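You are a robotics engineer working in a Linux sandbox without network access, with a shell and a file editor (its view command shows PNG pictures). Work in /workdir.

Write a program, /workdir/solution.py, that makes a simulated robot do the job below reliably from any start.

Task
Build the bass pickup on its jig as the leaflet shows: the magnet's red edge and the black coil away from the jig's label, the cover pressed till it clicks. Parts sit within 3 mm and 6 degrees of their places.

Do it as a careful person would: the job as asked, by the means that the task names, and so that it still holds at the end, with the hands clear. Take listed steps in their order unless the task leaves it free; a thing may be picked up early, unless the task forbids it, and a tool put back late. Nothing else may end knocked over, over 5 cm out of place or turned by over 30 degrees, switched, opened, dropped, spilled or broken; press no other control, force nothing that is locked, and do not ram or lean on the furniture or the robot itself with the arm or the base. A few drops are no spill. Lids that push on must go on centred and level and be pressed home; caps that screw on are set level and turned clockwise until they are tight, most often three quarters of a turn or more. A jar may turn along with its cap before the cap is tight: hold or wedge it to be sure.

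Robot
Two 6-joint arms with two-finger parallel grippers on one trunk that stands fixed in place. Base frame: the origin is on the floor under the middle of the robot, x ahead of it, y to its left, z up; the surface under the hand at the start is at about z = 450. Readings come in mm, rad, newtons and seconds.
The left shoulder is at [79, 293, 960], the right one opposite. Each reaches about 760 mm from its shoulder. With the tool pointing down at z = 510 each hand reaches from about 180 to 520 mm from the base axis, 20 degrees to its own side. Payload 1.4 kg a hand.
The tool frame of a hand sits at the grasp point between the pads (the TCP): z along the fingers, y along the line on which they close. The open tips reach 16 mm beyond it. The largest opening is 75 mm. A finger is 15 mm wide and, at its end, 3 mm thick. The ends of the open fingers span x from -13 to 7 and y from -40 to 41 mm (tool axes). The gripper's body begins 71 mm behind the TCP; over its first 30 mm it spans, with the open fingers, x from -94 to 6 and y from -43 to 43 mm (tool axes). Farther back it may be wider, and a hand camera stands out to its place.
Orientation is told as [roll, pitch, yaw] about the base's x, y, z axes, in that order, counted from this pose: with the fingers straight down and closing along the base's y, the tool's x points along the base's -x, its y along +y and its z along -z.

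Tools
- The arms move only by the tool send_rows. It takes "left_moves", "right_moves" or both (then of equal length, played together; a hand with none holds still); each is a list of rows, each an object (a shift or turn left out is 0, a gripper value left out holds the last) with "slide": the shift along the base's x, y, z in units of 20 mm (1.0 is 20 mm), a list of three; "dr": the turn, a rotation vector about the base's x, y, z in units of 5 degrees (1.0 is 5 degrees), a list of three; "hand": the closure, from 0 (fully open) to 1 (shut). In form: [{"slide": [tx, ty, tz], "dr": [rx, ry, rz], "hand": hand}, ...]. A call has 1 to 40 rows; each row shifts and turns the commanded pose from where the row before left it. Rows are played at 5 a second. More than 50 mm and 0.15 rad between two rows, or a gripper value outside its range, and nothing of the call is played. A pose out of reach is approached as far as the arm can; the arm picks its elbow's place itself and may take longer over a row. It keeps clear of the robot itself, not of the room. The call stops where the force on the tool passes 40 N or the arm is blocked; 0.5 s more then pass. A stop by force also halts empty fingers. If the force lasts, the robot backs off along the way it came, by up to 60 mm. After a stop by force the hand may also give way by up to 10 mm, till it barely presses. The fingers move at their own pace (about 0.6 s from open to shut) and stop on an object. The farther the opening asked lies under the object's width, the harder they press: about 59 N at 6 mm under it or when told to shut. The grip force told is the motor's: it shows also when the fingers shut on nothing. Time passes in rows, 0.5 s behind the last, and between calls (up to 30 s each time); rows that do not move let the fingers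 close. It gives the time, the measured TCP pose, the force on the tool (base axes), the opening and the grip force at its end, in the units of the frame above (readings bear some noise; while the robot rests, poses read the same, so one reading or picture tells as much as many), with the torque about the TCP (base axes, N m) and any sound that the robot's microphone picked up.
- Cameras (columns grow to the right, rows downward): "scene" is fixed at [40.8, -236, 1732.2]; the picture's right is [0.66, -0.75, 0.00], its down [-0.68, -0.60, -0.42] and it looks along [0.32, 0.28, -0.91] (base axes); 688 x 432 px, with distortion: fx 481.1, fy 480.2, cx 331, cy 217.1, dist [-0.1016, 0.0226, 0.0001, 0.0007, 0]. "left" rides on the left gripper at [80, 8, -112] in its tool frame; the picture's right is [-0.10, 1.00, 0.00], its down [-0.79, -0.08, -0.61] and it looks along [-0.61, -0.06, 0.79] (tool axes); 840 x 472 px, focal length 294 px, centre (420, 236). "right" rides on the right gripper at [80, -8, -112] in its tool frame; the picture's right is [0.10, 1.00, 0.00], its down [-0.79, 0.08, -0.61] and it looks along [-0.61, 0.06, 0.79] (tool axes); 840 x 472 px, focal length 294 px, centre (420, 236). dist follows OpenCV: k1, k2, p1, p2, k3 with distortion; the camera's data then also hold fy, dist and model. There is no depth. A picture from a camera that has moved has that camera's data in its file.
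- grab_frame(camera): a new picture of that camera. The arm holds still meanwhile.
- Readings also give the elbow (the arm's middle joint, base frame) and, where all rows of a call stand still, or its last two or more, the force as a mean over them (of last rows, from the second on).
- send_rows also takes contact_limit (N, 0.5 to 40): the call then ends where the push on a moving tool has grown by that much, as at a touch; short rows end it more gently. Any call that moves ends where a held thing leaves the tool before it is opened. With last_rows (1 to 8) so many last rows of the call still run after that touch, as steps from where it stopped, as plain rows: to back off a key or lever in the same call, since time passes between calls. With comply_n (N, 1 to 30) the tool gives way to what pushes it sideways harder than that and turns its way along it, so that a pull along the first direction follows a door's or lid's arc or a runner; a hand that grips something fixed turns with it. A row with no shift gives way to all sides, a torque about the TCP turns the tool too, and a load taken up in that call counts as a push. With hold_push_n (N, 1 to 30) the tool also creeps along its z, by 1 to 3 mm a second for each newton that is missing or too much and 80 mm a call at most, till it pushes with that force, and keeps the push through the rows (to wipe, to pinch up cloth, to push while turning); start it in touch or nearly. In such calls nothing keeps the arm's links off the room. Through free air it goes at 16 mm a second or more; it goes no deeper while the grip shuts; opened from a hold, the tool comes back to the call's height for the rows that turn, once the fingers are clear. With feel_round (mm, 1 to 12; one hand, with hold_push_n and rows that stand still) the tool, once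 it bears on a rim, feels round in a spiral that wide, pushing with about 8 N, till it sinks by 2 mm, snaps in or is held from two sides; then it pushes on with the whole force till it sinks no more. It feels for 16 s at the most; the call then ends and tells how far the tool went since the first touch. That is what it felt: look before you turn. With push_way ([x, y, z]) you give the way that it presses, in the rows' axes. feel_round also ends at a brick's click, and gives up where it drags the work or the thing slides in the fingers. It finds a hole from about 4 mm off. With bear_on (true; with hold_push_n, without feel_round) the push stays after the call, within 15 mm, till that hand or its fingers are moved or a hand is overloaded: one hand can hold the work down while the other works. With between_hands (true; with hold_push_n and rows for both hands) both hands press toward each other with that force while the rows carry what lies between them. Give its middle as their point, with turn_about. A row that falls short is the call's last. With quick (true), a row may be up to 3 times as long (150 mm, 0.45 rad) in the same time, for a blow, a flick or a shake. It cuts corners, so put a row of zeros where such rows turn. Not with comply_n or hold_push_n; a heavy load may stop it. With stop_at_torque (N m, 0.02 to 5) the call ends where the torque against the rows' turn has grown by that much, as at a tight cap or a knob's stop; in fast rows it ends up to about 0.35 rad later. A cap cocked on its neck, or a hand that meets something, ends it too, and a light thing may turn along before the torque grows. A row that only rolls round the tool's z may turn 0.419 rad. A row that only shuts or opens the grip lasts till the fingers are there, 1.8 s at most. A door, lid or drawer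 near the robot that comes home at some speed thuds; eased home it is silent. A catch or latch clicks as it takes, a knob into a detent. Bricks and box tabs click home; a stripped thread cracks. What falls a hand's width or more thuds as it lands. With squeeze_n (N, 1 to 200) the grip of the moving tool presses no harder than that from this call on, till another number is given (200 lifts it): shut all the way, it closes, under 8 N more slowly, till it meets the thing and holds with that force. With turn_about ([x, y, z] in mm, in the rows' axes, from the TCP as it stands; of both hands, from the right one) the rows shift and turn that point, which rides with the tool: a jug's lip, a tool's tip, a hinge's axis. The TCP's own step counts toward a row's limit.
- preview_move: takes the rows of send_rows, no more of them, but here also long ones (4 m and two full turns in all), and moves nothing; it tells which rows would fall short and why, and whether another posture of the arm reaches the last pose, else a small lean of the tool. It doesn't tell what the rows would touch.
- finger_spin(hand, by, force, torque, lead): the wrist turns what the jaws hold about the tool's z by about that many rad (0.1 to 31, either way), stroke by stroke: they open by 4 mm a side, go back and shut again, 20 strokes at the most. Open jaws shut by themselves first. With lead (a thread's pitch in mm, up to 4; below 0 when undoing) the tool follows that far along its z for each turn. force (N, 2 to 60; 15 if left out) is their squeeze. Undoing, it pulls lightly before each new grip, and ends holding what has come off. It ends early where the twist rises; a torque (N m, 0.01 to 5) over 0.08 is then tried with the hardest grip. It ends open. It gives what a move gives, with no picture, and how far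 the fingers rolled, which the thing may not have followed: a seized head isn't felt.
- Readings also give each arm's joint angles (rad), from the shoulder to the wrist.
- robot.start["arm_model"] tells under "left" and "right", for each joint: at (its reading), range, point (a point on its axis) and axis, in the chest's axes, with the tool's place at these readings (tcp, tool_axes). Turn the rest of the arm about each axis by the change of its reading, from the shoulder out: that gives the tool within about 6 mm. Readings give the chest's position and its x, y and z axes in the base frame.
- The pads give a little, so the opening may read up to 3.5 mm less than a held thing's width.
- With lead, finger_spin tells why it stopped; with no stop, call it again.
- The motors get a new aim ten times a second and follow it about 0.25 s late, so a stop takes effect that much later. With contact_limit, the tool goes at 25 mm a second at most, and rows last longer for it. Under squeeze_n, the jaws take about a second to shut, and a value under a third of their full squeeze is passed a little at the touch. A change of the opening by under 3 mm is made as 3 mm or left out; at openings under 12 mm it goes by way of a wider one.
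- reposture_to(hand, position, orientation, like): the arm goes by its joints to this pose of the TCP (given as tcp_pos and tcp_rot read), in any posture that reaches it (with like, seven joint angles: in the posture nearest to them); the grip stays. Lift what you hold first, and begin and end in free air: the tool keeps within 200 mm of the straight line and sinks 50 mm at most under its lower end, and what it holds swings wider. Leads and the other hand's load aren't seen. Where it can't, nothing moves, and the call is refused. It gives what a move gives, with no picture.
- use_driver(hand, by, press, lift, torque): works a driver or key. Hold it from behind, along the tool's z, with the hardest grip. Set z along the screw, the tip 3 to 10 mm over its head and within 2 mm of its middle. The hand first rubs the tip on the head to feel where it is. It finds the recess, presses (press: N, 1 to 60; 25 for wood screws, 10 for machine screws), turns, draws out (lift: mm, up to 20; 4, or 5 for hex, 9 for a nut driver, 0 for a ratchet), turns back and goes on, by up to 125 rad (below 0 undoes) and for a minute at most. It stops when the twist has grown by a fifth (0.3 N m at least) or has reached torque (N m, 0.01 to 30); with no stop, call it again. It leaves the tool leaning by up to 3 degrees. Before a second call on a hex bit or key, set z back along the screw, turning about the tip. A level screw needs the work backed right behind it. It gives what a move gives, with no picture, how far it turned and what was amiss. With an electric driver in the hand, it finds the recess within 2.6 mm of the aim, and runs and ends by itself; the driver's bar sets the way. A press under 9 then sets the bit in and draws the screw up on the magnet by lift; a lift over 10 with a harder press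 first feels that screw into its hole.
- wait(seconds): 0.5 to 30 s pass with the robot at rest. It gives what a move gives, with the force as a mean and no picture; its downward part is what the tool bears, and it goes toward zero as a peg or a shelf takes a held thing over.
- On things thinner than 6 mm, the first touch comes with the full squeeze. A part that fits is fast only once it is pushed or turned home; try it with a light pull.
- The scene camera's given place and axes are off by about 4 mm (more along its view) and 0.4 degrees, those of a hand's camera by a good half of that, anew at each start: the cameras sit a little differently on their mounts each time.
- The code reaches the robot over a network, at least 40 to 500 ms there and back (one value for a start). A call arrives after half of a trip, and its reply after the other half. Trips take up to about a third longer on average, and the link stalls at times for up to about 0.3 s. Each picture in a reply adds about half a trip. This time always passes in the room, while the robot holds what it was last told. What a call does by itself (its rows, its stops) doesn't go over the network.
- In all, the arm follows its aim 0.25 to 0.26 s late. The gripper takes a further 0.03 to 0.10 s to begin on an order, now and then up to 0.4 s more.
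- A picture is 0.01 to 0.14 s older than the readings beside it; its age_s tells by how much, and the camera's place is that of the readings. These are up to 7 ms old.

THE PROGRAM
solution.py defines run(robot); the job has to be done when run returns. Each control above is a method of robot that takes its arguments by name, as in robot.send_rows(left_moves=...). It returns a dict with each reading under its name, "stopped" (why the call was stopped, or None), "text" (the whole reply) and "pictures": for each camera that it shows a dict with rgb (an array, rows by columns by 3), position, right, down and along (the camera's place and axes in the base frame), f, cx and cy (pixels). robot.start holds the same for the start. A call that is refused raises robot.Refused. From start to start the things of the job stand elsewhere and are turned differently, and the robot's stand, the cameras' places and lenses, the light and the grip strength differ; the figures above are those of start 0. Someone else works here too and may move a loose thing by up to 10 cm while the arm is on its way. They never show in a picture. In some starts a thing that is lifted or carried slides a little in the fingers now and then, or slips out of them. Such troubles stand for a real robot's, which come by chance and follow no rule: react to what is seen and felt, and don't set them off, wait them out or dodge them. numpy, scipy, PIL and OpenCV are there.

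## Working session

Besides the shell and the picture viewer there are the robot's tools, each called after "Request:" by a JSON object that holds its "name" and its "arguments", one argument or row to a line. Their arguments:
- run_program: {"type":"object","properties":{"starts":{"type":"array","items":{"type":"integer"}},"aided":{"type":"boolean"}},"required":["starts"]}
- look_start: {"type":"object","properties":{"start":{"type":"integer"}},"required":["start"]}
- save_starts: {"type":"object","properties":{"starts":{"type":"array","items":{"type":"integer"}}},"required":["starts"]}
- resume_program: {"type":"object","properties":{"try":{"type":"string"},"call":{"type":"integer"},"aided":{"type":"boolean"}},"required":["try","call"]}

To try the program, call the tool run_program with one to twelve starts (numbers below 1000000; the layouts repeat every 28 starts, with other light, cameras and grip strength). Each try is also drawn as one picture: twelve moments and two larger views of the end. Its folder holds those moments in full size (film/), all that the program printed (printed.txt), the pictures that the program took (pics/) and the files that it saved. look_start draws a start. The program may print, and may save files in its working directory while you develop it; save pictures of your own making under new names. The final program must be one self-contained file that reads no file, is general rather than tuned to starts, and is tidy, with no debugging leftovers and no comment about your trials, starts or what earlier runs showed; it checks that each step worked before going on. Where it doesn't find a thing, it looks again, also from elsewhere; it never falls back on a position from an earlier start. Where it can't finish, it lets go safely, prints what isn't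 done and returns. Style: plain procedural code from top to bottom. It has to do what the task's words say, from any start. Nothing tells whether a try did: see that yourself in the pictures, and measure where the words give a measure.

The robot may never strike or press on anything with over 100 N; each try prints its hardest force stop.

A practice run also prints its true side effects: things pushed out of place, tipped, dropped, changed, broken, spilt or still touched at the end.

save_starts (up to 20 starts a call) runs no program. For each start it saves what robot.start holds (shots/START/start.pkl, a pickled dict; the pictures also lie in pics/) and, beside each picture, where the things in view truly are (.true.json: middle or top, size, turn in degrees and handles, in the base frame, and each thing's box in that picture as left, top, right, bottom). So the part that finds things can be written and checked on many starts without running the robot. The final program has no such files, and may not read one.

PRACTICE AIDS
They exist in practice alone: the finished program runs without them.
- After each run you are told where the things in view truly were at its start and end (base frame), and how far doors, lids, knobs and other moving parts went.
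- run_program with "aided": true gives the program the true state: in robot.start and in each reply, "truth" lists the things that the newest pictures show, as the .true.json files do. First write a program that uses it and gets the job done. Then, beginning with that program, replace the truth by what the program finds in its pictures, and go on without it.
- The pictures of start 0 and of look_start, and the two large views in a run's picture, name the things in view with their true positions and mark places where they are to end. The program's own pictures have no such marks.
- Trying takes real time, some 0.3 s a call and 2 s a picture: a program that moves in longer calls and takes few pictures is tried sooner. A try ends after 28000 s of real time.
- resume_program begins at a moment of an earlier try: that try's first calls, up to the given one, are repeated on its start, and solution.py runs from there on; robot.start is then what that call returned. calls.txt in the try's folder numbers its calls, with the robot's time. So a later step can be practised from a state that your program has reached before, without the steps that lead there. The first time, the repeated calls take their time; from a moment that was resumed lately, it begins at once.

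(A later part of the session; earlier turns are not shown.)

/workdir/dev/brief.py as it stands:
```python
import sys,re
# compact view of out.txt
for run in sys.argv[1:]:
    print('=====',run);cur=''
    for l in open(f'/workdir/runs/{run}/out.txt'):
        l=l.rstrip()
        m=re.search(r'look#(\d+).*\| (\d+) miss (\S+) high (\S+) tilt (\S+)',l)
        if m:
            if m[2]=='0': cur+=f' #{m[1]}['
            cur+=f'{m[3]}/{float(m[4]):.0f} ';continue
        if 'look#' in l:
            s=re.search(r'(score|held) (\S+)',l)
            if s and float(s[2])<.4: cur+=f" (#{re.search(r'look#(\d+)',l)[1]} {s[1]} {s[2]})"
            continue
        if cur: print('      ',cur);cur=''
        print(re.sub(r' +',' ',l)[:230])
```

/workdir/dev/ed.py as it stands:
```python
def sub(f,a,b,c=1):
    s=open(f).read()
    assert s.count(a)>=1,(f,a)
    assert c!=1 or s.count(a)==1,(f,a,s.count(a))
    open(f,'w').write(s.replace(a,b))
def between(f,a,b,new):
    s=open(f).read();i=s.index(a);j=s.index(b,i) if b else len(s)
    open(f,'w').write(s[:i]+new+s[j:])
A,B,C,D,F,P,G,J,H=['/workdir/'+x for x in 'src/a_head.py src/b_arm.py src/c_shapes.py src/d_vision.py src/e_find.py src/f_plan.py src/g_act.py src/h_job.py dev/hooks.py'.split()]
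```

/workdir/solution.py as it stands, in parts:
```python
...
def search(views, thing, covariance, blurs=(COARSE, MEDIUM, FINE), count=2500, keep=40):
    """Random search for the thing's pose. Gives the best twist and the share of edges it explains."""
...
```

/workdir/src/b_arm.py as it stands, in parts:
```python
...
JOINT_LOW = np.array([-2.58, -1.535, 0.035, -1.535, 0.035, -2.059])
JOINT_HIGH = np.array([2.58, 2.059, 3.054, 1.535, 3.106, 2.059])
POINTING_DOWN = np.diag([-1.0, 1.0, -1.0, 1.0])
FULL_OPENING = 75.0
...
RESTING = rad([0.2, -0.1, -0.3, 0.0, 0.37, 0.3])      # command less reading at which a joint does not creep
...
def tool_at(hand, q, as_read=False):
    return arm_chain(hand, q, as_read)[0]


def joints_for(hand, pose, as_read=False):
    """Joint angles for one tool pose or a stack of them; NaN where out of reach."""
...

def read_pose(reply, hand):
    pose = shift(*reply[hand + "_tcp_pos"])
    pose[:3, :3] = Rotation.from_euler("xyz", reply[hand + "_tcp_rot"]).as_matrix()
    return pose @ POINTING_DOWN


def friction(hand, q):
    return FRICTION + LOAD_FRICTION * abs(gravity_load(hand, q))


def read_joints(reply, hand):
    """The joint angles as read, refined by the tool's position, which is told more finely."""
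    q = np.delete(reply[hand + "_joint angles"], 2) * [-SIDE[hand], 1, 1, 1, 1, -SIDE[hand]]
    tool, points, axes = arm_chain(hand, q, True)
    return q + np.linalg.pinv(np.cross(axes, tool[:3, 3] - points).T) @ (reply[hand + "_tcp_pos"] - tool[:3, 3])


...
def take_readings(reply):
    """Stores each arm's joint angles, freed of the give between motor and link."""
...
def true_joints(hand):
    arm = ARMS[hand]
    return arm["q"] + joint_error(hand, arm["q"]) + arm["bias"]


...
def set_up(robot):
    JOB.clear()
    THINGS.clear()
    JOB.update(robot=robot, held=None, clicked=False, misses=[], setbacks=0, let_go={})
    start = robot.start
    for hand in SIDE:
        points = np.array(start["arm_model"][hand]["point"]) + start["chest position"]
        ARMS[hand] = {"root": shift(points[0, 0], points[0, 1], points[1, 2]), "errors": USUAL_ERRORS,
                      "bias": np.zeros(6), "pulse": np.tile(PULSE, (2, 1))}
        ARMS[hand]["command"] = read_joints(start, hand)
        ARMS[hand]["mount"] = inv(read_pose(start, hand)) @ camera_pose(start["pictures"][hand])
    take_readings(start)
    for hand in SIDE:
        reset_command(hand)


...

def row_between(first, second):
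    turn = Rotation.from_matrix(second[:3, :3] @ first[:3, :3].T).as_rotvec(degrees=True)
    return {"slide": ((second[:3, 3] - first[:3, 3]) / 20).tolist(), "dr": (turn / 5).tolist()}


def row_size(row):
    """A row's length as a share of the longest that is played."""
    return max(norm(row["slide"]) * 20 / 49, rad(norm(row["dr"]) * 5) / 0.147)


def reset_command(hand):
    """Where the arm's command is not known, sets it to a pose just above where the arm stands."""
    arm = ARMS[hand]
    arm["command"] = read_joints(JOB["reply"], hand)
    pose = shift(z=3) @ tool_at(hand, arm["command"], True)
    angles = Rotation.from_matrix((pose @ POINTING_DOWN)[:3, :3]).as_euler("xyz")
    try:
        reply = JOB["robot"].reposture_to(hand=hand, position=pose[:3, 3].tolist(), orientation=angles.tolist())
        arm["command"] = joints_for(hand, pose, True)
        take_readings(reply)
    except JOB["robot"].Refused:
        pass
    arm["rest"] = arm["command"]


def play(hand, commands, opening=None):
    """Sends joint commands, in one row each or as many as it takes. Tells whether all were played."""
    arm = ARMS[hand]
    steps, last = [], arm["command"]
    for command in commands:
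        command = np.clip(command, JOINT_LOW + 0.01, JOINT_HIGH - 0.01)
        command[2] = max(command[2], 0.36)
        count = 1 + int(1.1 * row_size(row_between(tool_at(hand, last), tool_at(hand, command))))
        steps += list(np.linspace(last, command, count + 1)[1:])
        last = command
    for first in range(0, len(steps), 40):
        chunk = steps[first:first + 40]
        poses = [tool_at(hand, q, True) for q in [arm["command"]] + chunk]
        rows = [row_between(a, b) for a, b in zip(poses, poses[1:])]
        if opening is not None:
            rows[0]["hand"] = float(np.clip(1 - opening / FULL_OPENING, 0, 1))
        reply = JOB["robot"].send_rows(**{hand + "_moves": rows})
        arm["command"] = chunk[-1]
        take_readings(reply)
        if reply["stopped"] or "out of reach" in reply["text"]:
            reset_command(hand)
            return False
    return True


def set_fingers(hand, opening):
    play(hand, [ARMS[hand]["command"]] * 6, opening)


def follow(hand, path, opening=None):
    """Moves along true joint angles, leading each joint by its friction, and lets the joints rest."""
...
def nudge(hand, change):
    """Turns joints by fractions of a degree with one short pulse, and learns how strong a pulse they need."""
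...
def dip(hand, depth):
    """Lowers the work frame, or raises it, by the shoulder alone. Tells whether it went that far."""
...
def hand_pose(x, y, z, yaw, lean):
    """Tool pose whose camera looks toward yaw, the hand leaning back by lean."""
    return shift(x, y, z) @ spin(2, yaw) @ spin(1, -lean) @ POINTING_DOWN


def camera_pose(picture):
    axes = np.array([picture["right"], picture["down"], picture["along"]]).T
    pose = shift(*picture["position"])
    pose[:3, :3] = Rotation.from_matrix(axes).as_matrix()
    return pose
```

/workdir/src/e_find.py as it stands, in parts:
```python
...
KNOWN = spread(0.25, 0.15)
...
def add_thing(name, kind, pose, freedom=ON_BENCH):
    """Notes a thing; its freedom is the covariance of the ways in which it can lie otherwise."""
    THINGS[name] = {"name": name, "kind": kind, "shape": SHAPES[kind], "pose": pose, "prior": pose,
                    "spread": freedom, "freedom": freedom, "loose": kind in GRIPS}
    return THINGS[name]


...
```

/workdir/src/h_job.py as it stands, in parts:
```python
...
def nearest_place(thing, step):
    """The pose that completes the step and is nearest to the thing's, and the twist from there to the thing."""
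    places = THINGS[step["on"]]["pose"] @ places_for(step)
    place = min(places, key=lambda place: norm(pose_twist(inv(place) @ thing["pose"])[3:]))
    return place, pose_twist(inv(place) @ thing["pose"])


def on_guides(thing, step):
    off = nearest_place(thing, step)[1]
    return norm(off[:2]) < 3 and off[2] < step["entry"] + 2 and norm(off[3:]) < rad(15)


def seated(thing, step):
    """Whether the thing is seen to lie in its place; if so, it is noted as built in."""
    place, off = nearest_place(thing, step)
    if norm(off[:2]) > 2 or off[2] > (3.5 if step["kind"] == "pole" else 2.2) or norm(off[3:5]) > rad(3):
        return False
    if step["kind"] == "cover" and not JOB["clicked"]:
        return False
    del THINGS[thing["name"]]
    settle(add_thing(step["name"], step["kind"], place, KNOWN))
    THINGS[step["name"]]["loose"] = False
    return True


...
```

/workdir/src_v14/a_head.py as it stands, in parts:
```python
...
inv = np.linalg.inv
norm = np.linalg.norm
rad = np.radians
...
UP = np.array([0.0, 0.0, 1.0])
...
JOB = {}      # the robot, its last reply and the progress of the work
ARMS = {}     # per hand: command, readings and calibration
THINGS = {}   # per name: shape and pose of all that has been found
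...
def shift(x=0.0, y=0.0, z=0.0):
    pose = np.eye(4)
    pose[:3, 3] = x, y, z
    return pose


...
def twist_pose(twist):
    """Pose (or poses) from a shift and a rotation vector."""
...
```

```bash
cd /workdir && wc runs/022_start13/calls.txt && sed -n 1,12p runs/022_start13/calls.txt | cut -c1-600; sed -n 200,206p runs/022_start13/calls.txt | cut -c1-600
```

```text
 3457 13828 82710 runs/022_start13/calls.txt
1 1.0 s reposture_to
2 2.1 s reposture_to
3 7.0 s send_rows
4 10.6 s send_rows
5 14.0 s send_rows
6 14.4 s grab_frame
7 18.2 s send_rows
8 18.6 s grab_frame
9 22.0 s send_rows
10 22.4 s grab_frame
11 26.3 s send_rows
12 26.8 s grab_frame
200 459.9 s grab_frame
201 461.9 s send_rows
202 463.3 s send_rows
203 464.6 s send_rows
204 466.2 s send_rows
205 466.7 s grab_frame
206 469.0 s send_rows
```

```bash
cd /workdir && cp solution.py tmp/sol_022.py && cat src/a_head.py src/b_arm.py > solution.py && cat >> solution.py <<'E'

FINGER_TIP=16.0
np.set_printoptions(precision=2,suppress=True,linewidth=200)
def measure(hand,tag):
    q0=joints_for(hand,hand_pose(400,-100,880,0.5,0.1));X=[]
    for s in (1,-1,1,-1):
        follow(hand,np.linspace(q0,q0+s*rad(3),4)[1:]);follow(hand,np.linspace(q0+s*rad(3),q0,6)[1:])
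        A=ARMS[hand];a,b=tool_at(hand,A['command']-RESTING,True),tool_at(hand,A['q'],True)
        X.append(np.r_[(a-b)[:3,3],Rotation.from_matrix(a[:3,:3]@b[:3,:3].T).as_rotvec(degrees=True)])
    print(tag,round(JOB['reply']['time_s']),np.mean(X,0))
def run(robot):
    set_up(robot);hand='right'
    follow(hand,np.linspace(true_joints(hand),joints_for(hand,hand_pose(400,-100,880,0.5,0.1)),20))
    measure(hand,'start');measure(hand,'again')
    print(robot.preview_move(right_moves=[{'slide':[0,0,1]}])['text'][:300])
    print(robot.preview_move(right_moves=[{'slide':[40,0,0]}])['text'][:400])
    for k in range(4): robot.send_rows(right_moves=[{'slide':[0.004,0.0004,0.014],'dr':[0,0,0.004]}]*40)
    take_readings(robot.send_rows(right_moves=[{'slide':[-0.16,-0.016,-0.56],'dr':[0,0,-0.16]}]*4))
    measure(hand,'tiny rows');reset_command(hand)
    for k in range(60): play(hand,[ARMS[hand]['command']]*2)
    measure(hand,'still calls');reset_command(hand);measure(hand,'reset')
    for k in range(40): nudge(hand,np.array([0,0,0,1,1,1])*0.004*(-1)**k)
    measure(hand,'nudges');reset_command(hand);measure(hand,'reset')
    for k in range(8): dip(hand,6*(-1)**k)
    measure(hand,'dips')
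E
```

```text
(no output)
```

Request:
{"name": "run_program", "arguments": {
  "starts": [13]
}}

```text
start 13: the program ran to its end; ended at 471 s after 246 calls; force stops 0; side effects: none; picture: runs/023_start13/film.png
truly, at the start (base frame, mm): base plate middle [371.0, -51.0, 749.0], turned -47.0 degrees; bar magnet middle [313.0, -175.0, 744.0], turned 71.0 degrees; black coil middle [507.0, -185.0, 746.0], turned 171.0 degrees; cream coil middle [389.0, -219.0, 746.0], turned -44.0 degrees; pole piece middle [294.0, 57.0, 752.0], turned 98.0 degrees; pole piece middle [344.0, 145.0, 752.0], turned 104.0 degrees; pole piece middle [592.0, -79.0, 752.0], turned -22.0 degrees; pole piece middle [343.0, 225.0, 752.0], turned -30.0 degrees; pole piece middle [673.0, 57.0, 752.0], turned -37.0 degrees; pole piece middle [392.0, 53.0, 752.0], turned 129.0 degrees; pole piece middle [344.0, 188.0, 752.0], turned 60.0 degrees; pole piece middle [511.0, -131.0, 752.0], turned -122.0 degrees; mounting ring middle [568.0, 14.0, 745.0], turned -88.0 degrees; pickup cover middle [627.0, -157.0, 751.0], turned -166.0 degrees; pointer knob middle [412.0, 326.0, 749.0], turned -70.0 degrees; pointer knob middle [478.0, 327.0, 749.0], turned -125.0 degrees
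truly, at the end (base frame, mm): base plate middle [371.0, -51.0, 749.0], turned -47.0 degrees; bar magnet middle [313.0, -175.0, 744.0], turned 71.0 degrees; black coil middle [507.0, -185.0, 746.0], turned 171.0 degrees; cream coil middle [389.0, -219.0, 746.0], turned -44.0 degrees; pole piece middle [294.0, 57.0, 752.0], turned 98.0 degrees; pole piece middle [344.0, 145.0, 752.0], turned 104.0 degrees; pole piece middle [592.0, -79.0, 752.0], turned -22.0 degrees; pole piece middle [343.0, 225.0, 752.0], turned -30.0 degrees; pole piece middle [673.0, 57.0, 752.0], turned -37.0 degrees; pole piece middle [392.0, 53.0, 752.0], turned 129.0 degrees; pole piece middle [344.0, 188.0, 752.0], turned 60.0 degrees; pole piece middle [511.0, -131.0, 752.0], turned -122.0 degrees; mounting ring middle [568.0, 14.0, 745.0], turned -88.0 degrees; pickup cover middle [627.0, -157.0, 751.0], turned -166.0 degrees; pointer knob middle [412.0, 326.0, 749.0], turned -70.0 degrees; pointer knob middle [478.0, 327.0, 749.0], turned -125.0 degrees
start 31 [ 0.94  0.29  0.73  0.   -0.05  0.01]
again 53 [ 0.61 -0.49 -0.12  0.06  0.11 -0.03]
every row is in reach
right hand would fall short: row 1 (row 1: joint 4 at its end (1 is at the shoulder); short by 691.0 mm and 0.0 rad; no clear posture reaches the last pose from here)
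tiny rows 114 [-4.17  2.1  -2.72  0.02 -0.03  0.17]
still calls 219 [-0.61 -0.57 -0.31  0.04  0.03  0.01]
reset 243 [-0.4   0.14  0.27  0.08 -0.12  0.03]
nudges 329 [ 0.28 -0.52  0.11  0.   -0.14 -0.08]
reset 352 [-0.29 -0.7   0.06  0.06  0.02 -0.07]
dips 470 [ 0.37 -1.77 -3.32  0.04 -0.06 -0.08]
```

```bash
cd /workdir && cat src/a_head.py src/b_arm.py > solution.py && cat >> solution.py <<'E'
import re
FINGER_TIP=16.0
np.set_printoptions(precision=2,suppress=True,linewidth=200)
def gauge():
    return np.array([float(re.search(r'short by (\S+) mm',JOB['robot'].preview_move(right_moves=[{'slide':s}])['text'])[1]) for s in ([40,0,0],[0,-40,0],[0,0,40])])
def run(robot):
    set_up(robot);hand='right'
    follow(hand,np.linspace(true_joints(hand),joints_for(hand,hand_pose(400,-100,880,0.5,0.1)),20))
    G=[gauge()];print(G[0])
    def t(tag,*calls):
        for rows in calls: robot.send_rows(right_moves=[{'slide':list(map(float,r[:3])),'dr':list(map(float,r[3:]))} for r in rows])
        G.append(gauge());print(tag,G[-1]-G[-2])
    X,Y,Z,RX,RY,RZ=np.eye(6)
    t('none');t('still',[0*X]*5)
    t('+x',[X/4]);t('+y',[Y/4]);t('+z',[Z/4]);t('back',[-(X+Y+Z)/4])
    for k in range(3): t('big',[X/2]*2+[-X/2]*2)
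    for s in (.002,.01,.05):
        for k in range(3): t(f'x{s}',[X*s]*20+[-X*s]*20)
    for k in range(2): t('tiny+big',[X*.01]*20+[-X*.2])
    for k in range(2): t('rot',[RY*.05]*20+[-RY*.05]*20)
    for k in range(2): t('calls',*([[X*.03]*2]*4+[[-X*.03]*2]*4))
    for k in range(2): t('callsz',*([[Z*.03]*2]*4+[[-Z*.03]*2]*4))
    for k in range(2): t('callsz+still',*([[Z*.03]*2+[0*X]]*4+[[-Z*.03]*2+[0*X]]*4))
E
```

```text
(no output)
```

Request:
{"name": "run_program", "arguments": {
  "starts": [13]
}}

```text
start 13: the program ran to its end; ended at 237 s after 159 calls; force stops 0; side effects: none; picture: runs/024_start13/film.png
truly, at the start (base frame, mm): base plate middle [371.0, -51.0, 749.0], turned -47.0 degrees; bar magnet middle [313.0, -175.0, 744.0], turned 71.0 degrees; black coil middle [507.0, -185.0, 746.0], turned 171.0 degrees; cream coil middle [389.0, -219.0, 746.0], turned -44.0 degrees; pole piece middle [294.0, 57.0, 752.0], turned 98.0 degrees; pole piece middle [344.0, 145.0, 752.0], turned 104.0 degrees; pole piece middle [592.0, -79.0, 752.0], turned -22.0 degrees; pole piece middle [343.0, 225.0, 752.0], turned -30.0 degrees; pole piece middle [673.0, 57.0, 752.0], turned -37.0 degrees; pole piece middle [392.0, 53.0, 752.0], turned 129.0 degrees; pole piece middle [344.0, 188.0, 752.0], turned 60.0 degrees; pole piece middle [511.0, -131.0, 752.0], turned -122.0 degrees; mounting ring middle [568.0, 14.0, 745.0], turned -88.0 degrees; pickup cover middle [627.0, -157.0, 751.0], turned -166.0 degrees; pointer knob middle [412.0, 326.0, 749.0], turned -70.0 degrees; pointer knob middle [478.0, 327.0, 749.0], turned -125.0 degrees
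truly, at the end (base frame, mm): base plate middle [371.0, -51.0, 749.0], turned -47.0 degrees; bar magnet middle [313.0, -175.0, 744.0], turned 71.0 degrees; black coil middle [507.0, -185.0, 746.0], turned 171.0 degrees; cream coil middle [389.0, -219.0, 746.0], turned -44.0 degrees; pole piece middle [294.0, 57.0, 752.0], turned 98.0 degrees; pole piece middle [344.0, 145.0, 752.0], turned 104.0 degrees; pole piece middle [592.0, -79.0, 752.0], turned -22.0 degrees; pole piece middle [343.0, 225.0, 752.0], turned -30.0 degrees; pole piece middle [673.0, 57.0, 752.0], turned -37.0 degrees; pole piece middle [392.0, 53.0, 752.0], turned 129.0 degrees; pole piece middle [344.0, 188.0, 752.0], turned 60.0 degrees; pole piece middle [511.0, -131.0, 752.0], turned -122.0 degrees; mounting ring middle [568.0, 14.0, 745.0], turned -88.0 degrees; pickup cover middle [627.0, -157.0, 751.0], turned -166.0 degrees; pointer knob middle [412.0, 326.0, 749.0], turned -70.0 degrees; pointer knob middle [478.0, 327.0, 749.0], turned -125.0 degrees
[692. 229. 672.]
none [0. 0. 0.]
still [0. 0. 0.]
+x [4. 3. 3.]
+y [ 3. -3.  1.]
+z [0. 2. 5.]
back [-7. -2. -9.]
big [0. 0. 0.]
big [0. 0. 2.]
big [0. 0. 0.]
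x0.002 [0. 0. 0.]
x0.002 [0. 0. 0.]
x0.002 [0. 0. 0.]
x0.01 [0. 0. 0.]
x0.01 [0. 0. 0.]
x0.01 [0. 0. 0.]
x0.05 [ 0.  0. -2.]
x0.05 [0. 0. 0.]
x0.05 [0. 0. 2.]
tiny+big [0. 0. 0.]
tiny+big [ 0.  0. -1.]
rot [0. 0. 1.]
rot [0. 0. 0.]
calls [ 0.  0. -2.]
calls [0. 0. 0.]
callsz [0. 0. 0.]
callsz [0. 0. 2.]
callsz+still [0. 0. 0.]
callsz+still [0. 0. 0.]
```

```bash
cd /workdir && cat src/a_head.py src/b_arm.py > solution.py && cat >> solution.py <<'E'
import re
FINGER_TIP=16.0
np.set_printoptions(precision=2,suppress=True,linewidth=200)
def gauge():
    return np.array([float(re.search(r'short by (\S+) mm',JOB['robot'].preview_move(right_moves=[{'slide':s}])['text'])[1]) for s in ([40,0,0],[0,-40,0],[0,0,40])])
def measure(hand):
    q0=joints_for(hand,hand_pose(400,-100,880,0.5,0.1));X=[]
    for s in (1,-1,1,-1):
        follow(hand,np.linspace(q0,q0+s*rad(3),4)[1:]);follow(hand,np.linspace(q0+s*rad(3),q0,6)[1:])
        A=ARMS[hand];a,b=tool_at(hand,A['command']-RESTING,True),tool_at(hand,A['q'],True)
        X.append(np.r_[(b-a)[:3,3],Rotation.from_matrix(b[:3,:3]@a[:3,:3].T).as_rotvec(degrees=True)])
    return np.mean(X,0)
def run(robot):
    set_up(robot);hand='right'
    follow(hand,np.linspace(true_joints(hand),joints_for(hand,hand_pose(400,-100,880,0.5,0.1)),20))
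    def t(tag,*calls):
        for rows in calls: r=robot.send_rows(right_moves=[{'slide':list(map(float,r[:3])),'dr':list(map(float,r[3:]))} for r in rows]);take_readings(r)
        m=measure(hand);print(tag,round(JOB['reply']['time_s']),m,gauge())
    X,Y,Z,RX,RY,RZ=np.eye(6)
    t('none')
    for k in range(3): t('tiny z up, back fast',*([[Z*.014]*40]*4+[[-Z*.56]*4]))
    for k in range(2): t('tiny alternating',*[[Z*.014,-Z*.014]*20]*4)
    for k in range(2): t('medium alternating',*[[Z*.25,-Z*.25]*20]*4)
    for k in range(2): t('rot alternating',*[[RZ*.014,-RZ*.014]*20]*4)
    for k in range(2): t('calls',*[[Z*.03],[-Z*.03]]*20)
E
```

```text
(no output)
```

Request:
{"name": "run_program", "arguments": {
  "starts": [13]
}}

```text
start 13: the program ran to its end; ended at 714 s after 254 calls; force stops 0; side effects: none; picture: runs/025_start13/film.png
truly, at the start (base frame, mm): base plate middle [371.0, -51.0, 749.0], turned -47.0 degrees; bar magnet middle [313.0, -175.0, 744.0], turned 71.0 degrees; black coil middle [507.0, -185.0, 746.0], turned 171.0 degrees; cream coil middle [389.0, -219.0, 746.0], turned -44.0 degrees; pole piece middle [294.0, 57.0, 752.0], turned 98.0 degrees; pole piece middle [344.0, 145.0, 752.0], turned 104.0 degrees; pole piece middle [592.0, -79.0, 752.0], turned -22.0 degrees; pole piece middle [343.0, 225.0, 752.0], turned -30.0 degrees; pole piece middle [673.0, 57.0, 752.0], turned -37.0 degrees; pole piece middle [392.0, 53.0, 752.0], turned 129.0 degrees; pole piece middle [344.0, 188.0, 752.0], turned 60.0 degrees; pole piece middle [511.0, -131.0, 752.0], turned -122.0 degrees; mounting ring middle [568.0, 14.0, 745.0], turned -88.0 degrees; pickup cover middle [627.0, -157.0, 751.0], turned -166.0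 degrees; pointer knob middle [412.0, 326.0, 749.0], turned -70.0 degrees; pointer knob middle [478.0, 327.0, 749.0], turned -125.0 degrees
truly, at the end (base frame, mm): base plate middle [371.0, -51.0, 749.0], turned -47.0 degrees; bar magnet middle [313.0, -175.0, 744.0], turned 71.0 degrees; black coil middle [507.0, -185.0, 746.0], turned 171.0 degrees; cream coil middle [389.0, -219.0, 746.0], turned -44.0 degrees; pole piece middle [294.0, 57.0, 752.0], turned 98.0 degrees; pole piece middle [344.0, 145.0, 752.0], turned 104.0 degrees; pole piece middle [592.0, -79.0, 752.0], turned -22.0 degrees; pole piece middle [343.0, 225.0, 752.0], turned -30.0 degrees; pole piece middle [673.0, 57.0, 752.0], turned -37.0 degrees; pole piece middle [392.0, 53.0, 752.0], turned 129.0 degrees; pole piece middle [344.0, 188.0, 752.0], turned 60.0 degrees; pole piece middle [511.0, -131.0, 752.0], turned -122.0 degrees; mounting ring middle [568.0, 14.0, 745.0], turned -88.0 degrees; pickup cover middle [627.0, -157.0, 751.0], turned -166.0 degrees; pointer knob middle [412.0, 326.0, 749.0], turned -70.0 degrees; pointer knob middle [478.0, 327.0, 749.0], turned -125.0 degrees
none 31 [-1.28  0.08 -0.4  -0.01 -0.03  0.04] [692. 229. 671.]
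tiny z up, back fast 92 [-0.56 -0.64  2.8  -0.1   0.03 -0.09] [692. 231. 676.]
tiny z up, back fast 154 [ 0.42  0.64  7.01 -0.08  0.01  0.04] [695. 232. 681.]
tiny z up, back fast 215 [-0.06  0.95 10.26 -0.12 -0.1   0.02] [696. 235. 684.]
tiny alternating 274 [-0.26  0.14 10.5  -0.14  0.07  0.03] [696. 235. 685.]
tiny alternating 334 [-0.53  1.11 10.32 -0.04  0.2   0.07] [697. 235. 685.]
medium alternating 394 [-0.24  0.82 10.86 -0.15  0.19  0.02] [697. 235. 686.]
medium alternating 453 [-0.09  0.79 11.77 -0.27  0.16  0.  ] [697. 235. 686.]
rot alternating 513 [-0.55  0.99 11.36 -0.23  0.12  0.04] [697. 232. 685.]
rot alternating 572 [-0.36  0.67 11.51 -0.3   0.22  0.01] [697. 232. 686.]
calls 642 [-1.55  0.62 10.79 -0.28  0.28  0.06] [696. 232. 685.]
calls 712 [-1.52  1.57 11.41 -0.31  0.23  0.04] [698. 232. 686.]
```

```bash
cd /workdir && python - <<'E'
s=open('solution.py').read()
i=s.index("    t('none')")
s=s[:i]+"""    t('none')
    for d in (0.002,0.004,0.007,0.013,0.026,0.034):
        t(f'deg {d} total {d*400}',*([[(RZ+RX)*d/5+Z*0.005,(RZ+RX)*d/5-Z*0.005]*20]*10+[[-(RZ+RX)*d*10]*8]));reset_command(hand)
"""
open('solution.py','w').write(s)
E
```

```text
(no output)
```

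Request:
{"name": "run_program", "arguments": {
  "starts": [13]
}}

```text
start 13: the program ran to its end; ended at 736 s after 152 calls; force stops 0; side effects: none; picture: runs/026_start13/film.png
truly, at the start (base frame, mm): base plate middle [371.0, -51.0, 749.0], turned -47.0 degrees; bar magnet middle [313.0, -175.0, 744.0], turned 71.0 degrees; black coil middle [507.0, -185.0, 746.0], turned 171.0 degrees; cream coil middle [389.0, -219.0, 746.0], turned -44.0 degrees; pole piece middle [294.0, 57.0, 752.0], turned 98.0 degrees; pole piece middle [344.0, 145.0, 752.0], turned 104.0 degrees; pole piece middle [592.0, -79.0, 752.0], turned -22.0 degrees; pole piece middle [343.0, 225.0, 752.0], turned -30.0 degrees; pole piece middle [673.0, 57.0, 752.0], turned -37.0 degrees; pole piece middle [392.0, 53.0, 752.0], turned 129.0 degrees; pole piece middle [344.0, 188.0, 752.0], turned 60.0 degrees; pole piece middle [511.0, -131.0, 752.0], turned -122.0 degrees; mounting ring middle [568.0, 14.0, 745.0], turned -88.0 degrees; pickup cover middle [627.0, -157.0, 751.0], turned -166.0 degrees; pointer knob middle [412.0, 326.0, 749.0], turned -70.0 degrees; pointer knob middle [478.0, 327.0, 749.0], turned -125.0 degrees
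truly, at the end (base frame, mm): base plate middle [371.0, -51.0, 749.0], turned -47.0 degrees; bar magnet middle [313.0, -175.0, 744.0], turned 71.0 degrees; black coil middle [507.0, -185.0, 746.0], turned 171.0 degrees; cream coil middle [389.0, -219.0, 746.0], turned -44.0 degrees; pole piece middle [294.0, 57.0, 752.0], turned 98.0 degrees; pole piece middle [344.0, 145.0, 752.0], turned 104.0 degrees; pole piece middle [592.0, -79.0, 752.0], turned -22.0 degrees; pole piece middle [343.0, 225.0, 752.0], turned -30.0 degrees; pole piece middle [673.0, 57.0, 752.0], turned -37.0 degrees; pole piece middle [392.0, 53.0, 752.0], turned 129.0 degrees; pole piece middle [344.0, 188.0, 752.0], turned 60.0 degrees; pole piece middle [511.0, -131.0, 752.0], turned -122.0 degrees; mounting ring middle [568.0, 14.0, 745.0], turned -88.0 degrees; pickup cover middle [627.0, -157.0, 751.0], turned -166.0 degrees; pointer knob middle [412.0, 326.0, 749.0], turned -70.0 degrees; pointer knob middle [478.0, 327.0, 749.0], turned -125.0 degrees
none 31 [-0.76  0.27 -0.4  -0.12 -0.06  0.01] [692. 229. 674.]
deg 0.002 total 0.8 147 [-0.06  0.31 -0.76 -1.01 -0.05 -0.87] [693. 225. 675.]
deg 0.004 total 1.6 264 [-0.63  0.67 -0.63 -1.86  0.01 -1.57] [695. 221. 676.]
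deg 0.007 total 2.8000000000000003 381 [ 0.42 -0.57 -0.7   1.14  0.18  1.25] [690. 232. 669.]
deg 0.013 total 5.2 498 [-0.88  0.6  -0.37 -1.3   0.   -1.2 ] [694. 222. 676.]
deg 0.026 total 10.4 615 [ 0.72 -0.1   0.26  1.58  0.06  1.68] [690. 236. 669.]
deg 0.034 total 13.600000000000001 732 [ 0.25  0.53  0.1  -1.74 -0.12 -1.7 ] [695. 221. 678.]
```

```bash
cd /workdir
python - <<'E'
exec(open('dev/ed.py').read())
between(B,'def row_between','def row_size','''def row_between(first, second):
    """The row from one pose to another, in the steps of 0.1 mm and 0.01 degrees in which rows are played."""
    turn = Rotation.from_matrix(second[:3, :3] @ first[:3, :3].T).as_rotvec(degrees=True)
    return {"slide": ((second - first)[:3, 3].round(1) / 20).tolist(), "dr": (turn.round(2) / 5).tolist()}


def after_row(pose, row):
    turned = twist_pose(np.r_[0, 0, 0, rad(row["dr"]) * 5]) @ pose
    turned[:3, 3] = pose[:3, 3] + np.array(row["slide"]) * 20
    return turned


''')
between(B,'def reset_command','def set_fingers','''def reset_command(hand):
    """Where the arm's command is not known, sets it to a pose just above where the arm stands."""
    arm, reply = ARMS[hand], JOB["reply"]
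    position, angles = np.array(reply[hand + "_tcp_pos"]), reply[hand + "_tcp_rot"]
    try:
        reply = JOB["robot"].reposture_to(hand=hand, position=(position + 3 * UP).tolist(), orientation=list(angles))
        position = position + 3 * UP
    except JOB["robot"].Refused:
        pass
    arm["sent"] = pose_from(position, angles)
    arm["rest"] = arm["command"] = np.nan_to_num(joints_for(hand, arm["sent"], True), nan=read_joints(reply, hand))
    take_readings(reply)


def play(hand, commands, opening=None):
    """Sends joint commands, in one row each or as many as it takes. Tells whether all were played."""
    arm = ARMS[hand]
    steps, last = [], arm["command"]
    for command in commands:
        command = np.clip(command, JOINT_LOW + 0.01, JOINT_HIGH - 0.01)
        command[2] = max(command[2], 0.36)
        count = 1 + int(1.1 * row_size(row_between(tool_at(hand, last), tool_at(hand, command))))
        steps += list(np.linspace(last, command, count + 1)[1:])
        last = command
    for first in range(0, len(steps), 40):
        rows = []
        for arm["command"] in steps[first:first + 40]:
            rows.append(row_between(arm["sent"], tool_at(hand, arm["command"], True)))
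            arm["sent"] = after_row(arm["sent"], rows[-1])
        if opening is not None:
            rows[0]["hand"] = float(np.clip(1 - opening / FULL_OPENING, 0, 1))
        reply = JOB["robot"].send_rows(**{hand + "_moves": rows})
        take_readings(reply)
        if reply["stopped"] or "out of reach" in reply["text"]:
            reset_command(hand)
            return False
    return True


''')
sub(B,'for arm["command"] in steps[first:first + 40]:\n            rows.append(row_between(arm["sent"], tool_at(hand, arm["command"], True)))\n            arm["sent"] = after_row(arm["sent"], rows[-1])',
 'for command in steps[first:first + 40]:\n            rows.append(row_between(arm["sent"], tool_at(hand, command, True)))\n            arm.update(command=command, sent=after_row(arm["sent"], rows[-1]))')
between(B,'def read_pose','def friction','''def pose_from(position, angles):
    """A tool pose from the way in which the robot tells it."""
    pose = shift(*position)
    pose[:3, :3] = Rotation.from_euler("xyz", angles).as_matrix()
    return pose @ POINTING_DOWN


''')
sub(B,'''        ARMS[hand]["mount"] = inv(read_pose(start, hand)) @ camera_pose(start["pictures"][hand])''','''        tool = pose_from(start[hand + "_tcp_pos"], start[hand + "_tcp_rot"])
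        ARMS[hand]["mount"] = inv(tool) @ camera_pose(start["pictures"][hand])''')
sub(B,'''np.nan_to_num(joints_for(hand, arm["sent"], True), nan=read_joints(reply, hand))''','''np.where(np.isnan(q), read_joints(reply, hand), q)''')
sub(B,'''    arm["sent"] = pose_from(position, angles)
''','''    arm["sent"] = pose_from(position, angles)
    q = joints_for(hand, arm["sent"], True)
''')
sub(J,'''    place, off = nearest_place(thing, step)
    if norm(off[:2]) > 2''','''    off = nearest_place(thing, step)[1]
    if norm(off[:2]) > 2''')
sub(J,'add_thing(step["name"], step["kind"], place, KNOWN)','add_thing(step["name"], step["kind"], THINGS[step["on"]]["pose"] @ shift(*step["at"]), KNOWN)')
E
grep -n read_pose src/*.py dev/*.py | head; python dev/brief.py 022_start3 | cut -c1-210 | head -120
```

```text
dev/ex.py:6:    S['cmd']={h:read_pose(robot.start,h) for h in BASE}
dev/ex.py:20:    qm=ik(h,read_pose(r,h))
dev/ex.py:22:    if pr: print(h,np.round(B[:3,3]),'dp',np.round(read_pose(r,h)[:3,3]-B[:3,3],1),'dq',np.round(np.degrees(qm-q),2),'F',r[h+'_wrist_force'],r['stopped'],[l for l in r['text'].split('\n') if not l.startswith(('left','right','chest','time'))])
dev/kin.py:40:def read_pose(r,h): return pose(r[h+'_tcp_pos'],Rot.from_euler('xyz',r[h+'_tcp_rot']).as_matrix()@DOWN)
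===== 022_start3
 142 SURVEY#27 True cover:0.76 ring:0.71 cream c:0.66 black c:0.72 magnet:0.84 plate:0.64 rest:0.76 pole 1:0.55 pole 2:0.54 pole 3:0.50 pole 4:0.48 pole 5:0.47 pole 6:0.47 pole 7:0.43 pole 8:0.34^
 142 PLAN plate left 5.44 (582,160) yaw-4 lean20 tip [-32. 0. 6.] skew 0.00 open 66
        #29[0.5/2  #30[0.5/2 
 201 dip True 0.64 [ 1.99 1.98 -1.34] [0.0, 0.0, -0.2]
       1.4/-0 0.6/-0 
 210 pick True open 46.90 off [-0.4 0. -0.2 -0. -0.2 -0. ]
 210 to ('jig', True, '(414,41) yaw-90 lean20')
 222 !!CUT stopped in row 9 (left hand): the held thing left the tool; the commanded pose is now the measured one
 223 enter False [ 1. -5.3 19. -0.9 0.2 0.1] [-0.8, 0.3, 0.1]
 223 LOST plate 0.00 [419.6 68.72 774.8 ]
 223 place False
 362 SURVEY#62 True rest:0.76 cover:0.76 ring:0.77 cream c:0.68 black c:0.75 magnet:0.84 plate:0.80^ pole 1:0.59 pole 2:0.53 pole 3:0.50 pole 4:0.48 pole 5:0.46 pole 6:0.43 pole 7:0.42 pole 8:0.45^
 362 PLAN plate left 2.15 (430,96) yaw-87 lean15 tip [20. 0. 6.] skew 0.00 open 66
        #64[2.3/2  #65[1.9/2 
 426 dip True 0.54 [-0.24 0.69 -3.68] [-0.7, 0.5, 0.5]
       2.9/-2 
 434 dip True -1.14 [0.55 0.75 0.91] [0.4, -0.7, -0.4]
       3.3/-2 1.4/-1 0.9/-1 
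 442 LOST plate 51.40 [428.63 73.08 762.64]
 442 pick False open 51.40 off
 581 SURVEY#97 True rest:0.76 ring:0.69 cream c:0.61 black c:0.76 magnet:0.82 plate:0.81^ pole 1:0.55 pole 2:0.49 pole 3:0.48 pole 4:0.48 pole 5:0.48 pole 6:0.45 pole 7:0.41 pole 8:0.35
 581 PLAN plate right 2.25 (429,56) yaw93 lean26 tip [-10. 0. 6.] skew 0.00 open 66
        #99[2.4/-2  #100[2.9/-1 0.6/-1 
 638 pick True open 47.00 off [-0. 0. -1. 0. -0.8 0. ]
 638 to ('jig', True, '(414,53) yaw90 lean19')
        #104[4.1/-1 1.2/-1 0.8/-2 
 664 dip True 4.05 [-0.52 -0.48 -3.67] [0.1, -0.2, -1.1]
 668 enter True [ 0.3 0.6 1.2 -0.7 0.2 0.1] [1.0, -0.3, 0.7]
 675 place True
 675 SEATED plate True [ 0.2 0.7 0.8 -0.1 0. 0.1]
 675 PLAN magnet right 2.97 (518,-33) yaw-16 lean20 tip [-4. 0. 4.] skew 0.00 open 31
        #110[7.2/3 6.0/4 4.7/3 2.9/4  #114[6.3/3 
 708 dip True 2.15 [-1.41 -1.42 -1.95] [-0.2, 0.3, -1.9]
       6.7/0 6.2/2 
 723 dip False 1.41 [ 3.16 1.52 -0.69] [5.1, 2.1, -0.4]
       8.8/2 
 734 dip True 0.80 [ 1.5 -0.04 -0.43] [-0.1, 1.5, 0.1]
       9.2/2 3.4/-1 3.4/-0 3.3/0 4.1/0 5.0/2 5.5/2 6.3/2 9.0/2 1.9/-1 
 763 pick True open 12.20 off [-1.8 0. -0.2 0. 0.4 0. ]
 763 to ('plate', True, '(414,57) yaw90 lean21')
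        #130[1.0/-2 0.3/-2 
 787 dip True 3.67 [-1.46 -0.72 -4.79] [-2.7, -2.7, -0.5]
 790 enter True [-0.2 0.6 0.1 0.5 -0. -0. ] [2.0, 1.5, 1.5]
 796 place True
 796 SEATED magnet True [-0.1 0.4 0.1 -0.7 -0.1 -0. ]
 796 PLAN cream coil right 2.30 (490,-137) yaw44 lean15 tip [-10. 0. 4.] skew 0.00 open 41
        #135[3.4/-1 1.1/-1  #137[3.9/-1 1.2/-1 
 826 pick True open 22.10 off [ 0.2 0. -0.9 0. -0.2 0. ]
 826 to ('plate', True, '(426,55) yaw90 lean19')
        #141[3.7/-2 1.6/-2 3.0/-2 1.2/-2 1.7/-2 0.4/-2 
 858 dip True 3.34 [-0.81 -1.5 -5.11] [0.1, -0.7, -1.1]
 861 enter True [-0.3 0.5 1.8 -0.5 0.6 0.1] [-0.2, -1.2, 1.9]
 867 place True
 867 SEATED cream coil True [-0.2 0.4 1.1 -0.8 0.2 0.1]
 867 PLAN black coil right 3.36 (272,-107) yaw79 lean10 tip [-10. 0. 8.] skew 0.00 open 41
        #150[4.0/-4 
 900 dip True -3.13 [2.5 3.17 5.55] [1.0, -1.5, 1.2]
       4.0/1 1.4/1  #153[2.8/-4 
 916 dip True -2.48 [1.8 1.62 2.88] [-0.2, 0.0, 0.7]
       3.2/-0 1.1/-0 
 924 !!CUT stopped in row 14 (right hand): the held thing left the tool; the commanded pose is now the measured one
 925 LOST black coil 0.00 [270.38 -98.99 791.35]
 925 pick False open 0.00 off
 1067 at place black coil 0.41 1 [-0. 0. -1. 0.6 -0.9 0.4]
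 1067 SURVEY#183 True rest:0.76 ring:0.76 pole 1:0.54 pole 2:0.52 pole 3:0.52 pole 4:0.51 pole 5:0.45 pole 6:0.44 pole 7:0.35 pole 8:0.35
 1067 built plate:0.82 magnet:0.81 coil:0.66
 1238 SURVEY#211 True rest:0.76 cover:0.76 ring:0.82 pole 1:0.56 pole 2:0.47 pole 3:0.46 pole 4:0.45 pole 5:0.45 pole 6:0.42 pole 7:0.38 pole 8:0.45^
 1238 built plate:0.82 magnet:0.82 coil:0.70
 1408 SURVEY#239 True rest:0.76 ring:0.76 pole 1:0.56 pole 2:0.52 pole 3:0.52 pole 4:0.48 pole 5:0.47 pole 6:0.44 pole 7:0.40 pole 8:0.37
 1408 built plate:0.84 magnet:0.77 coil:0.66
 1575 SURVEY#267 True rest:0.76 cover:0.77 ring:0.78 pole 1:0.54 pole 2:0.53 pole 3:0.49 pole 4:0.48 pole 5:0.47 pole 6:0.44 pole 7:0.39 pole 8:0.43^
 1575 built plate:0.81 magnet:0.82 coil:0.67
 1743 SURVEY#295 True rest:0.76 cover:0.76 ring:0.75 pole 1:0.54 pole 2:0.51 pole 3:0.50 pole 4:0.50 pole 5:0.49 pole 6:0.48 pole 7:0.41 pole 8:0.50^
 1743 built plate:0.84 magnet:0.84 coil:0.67
```

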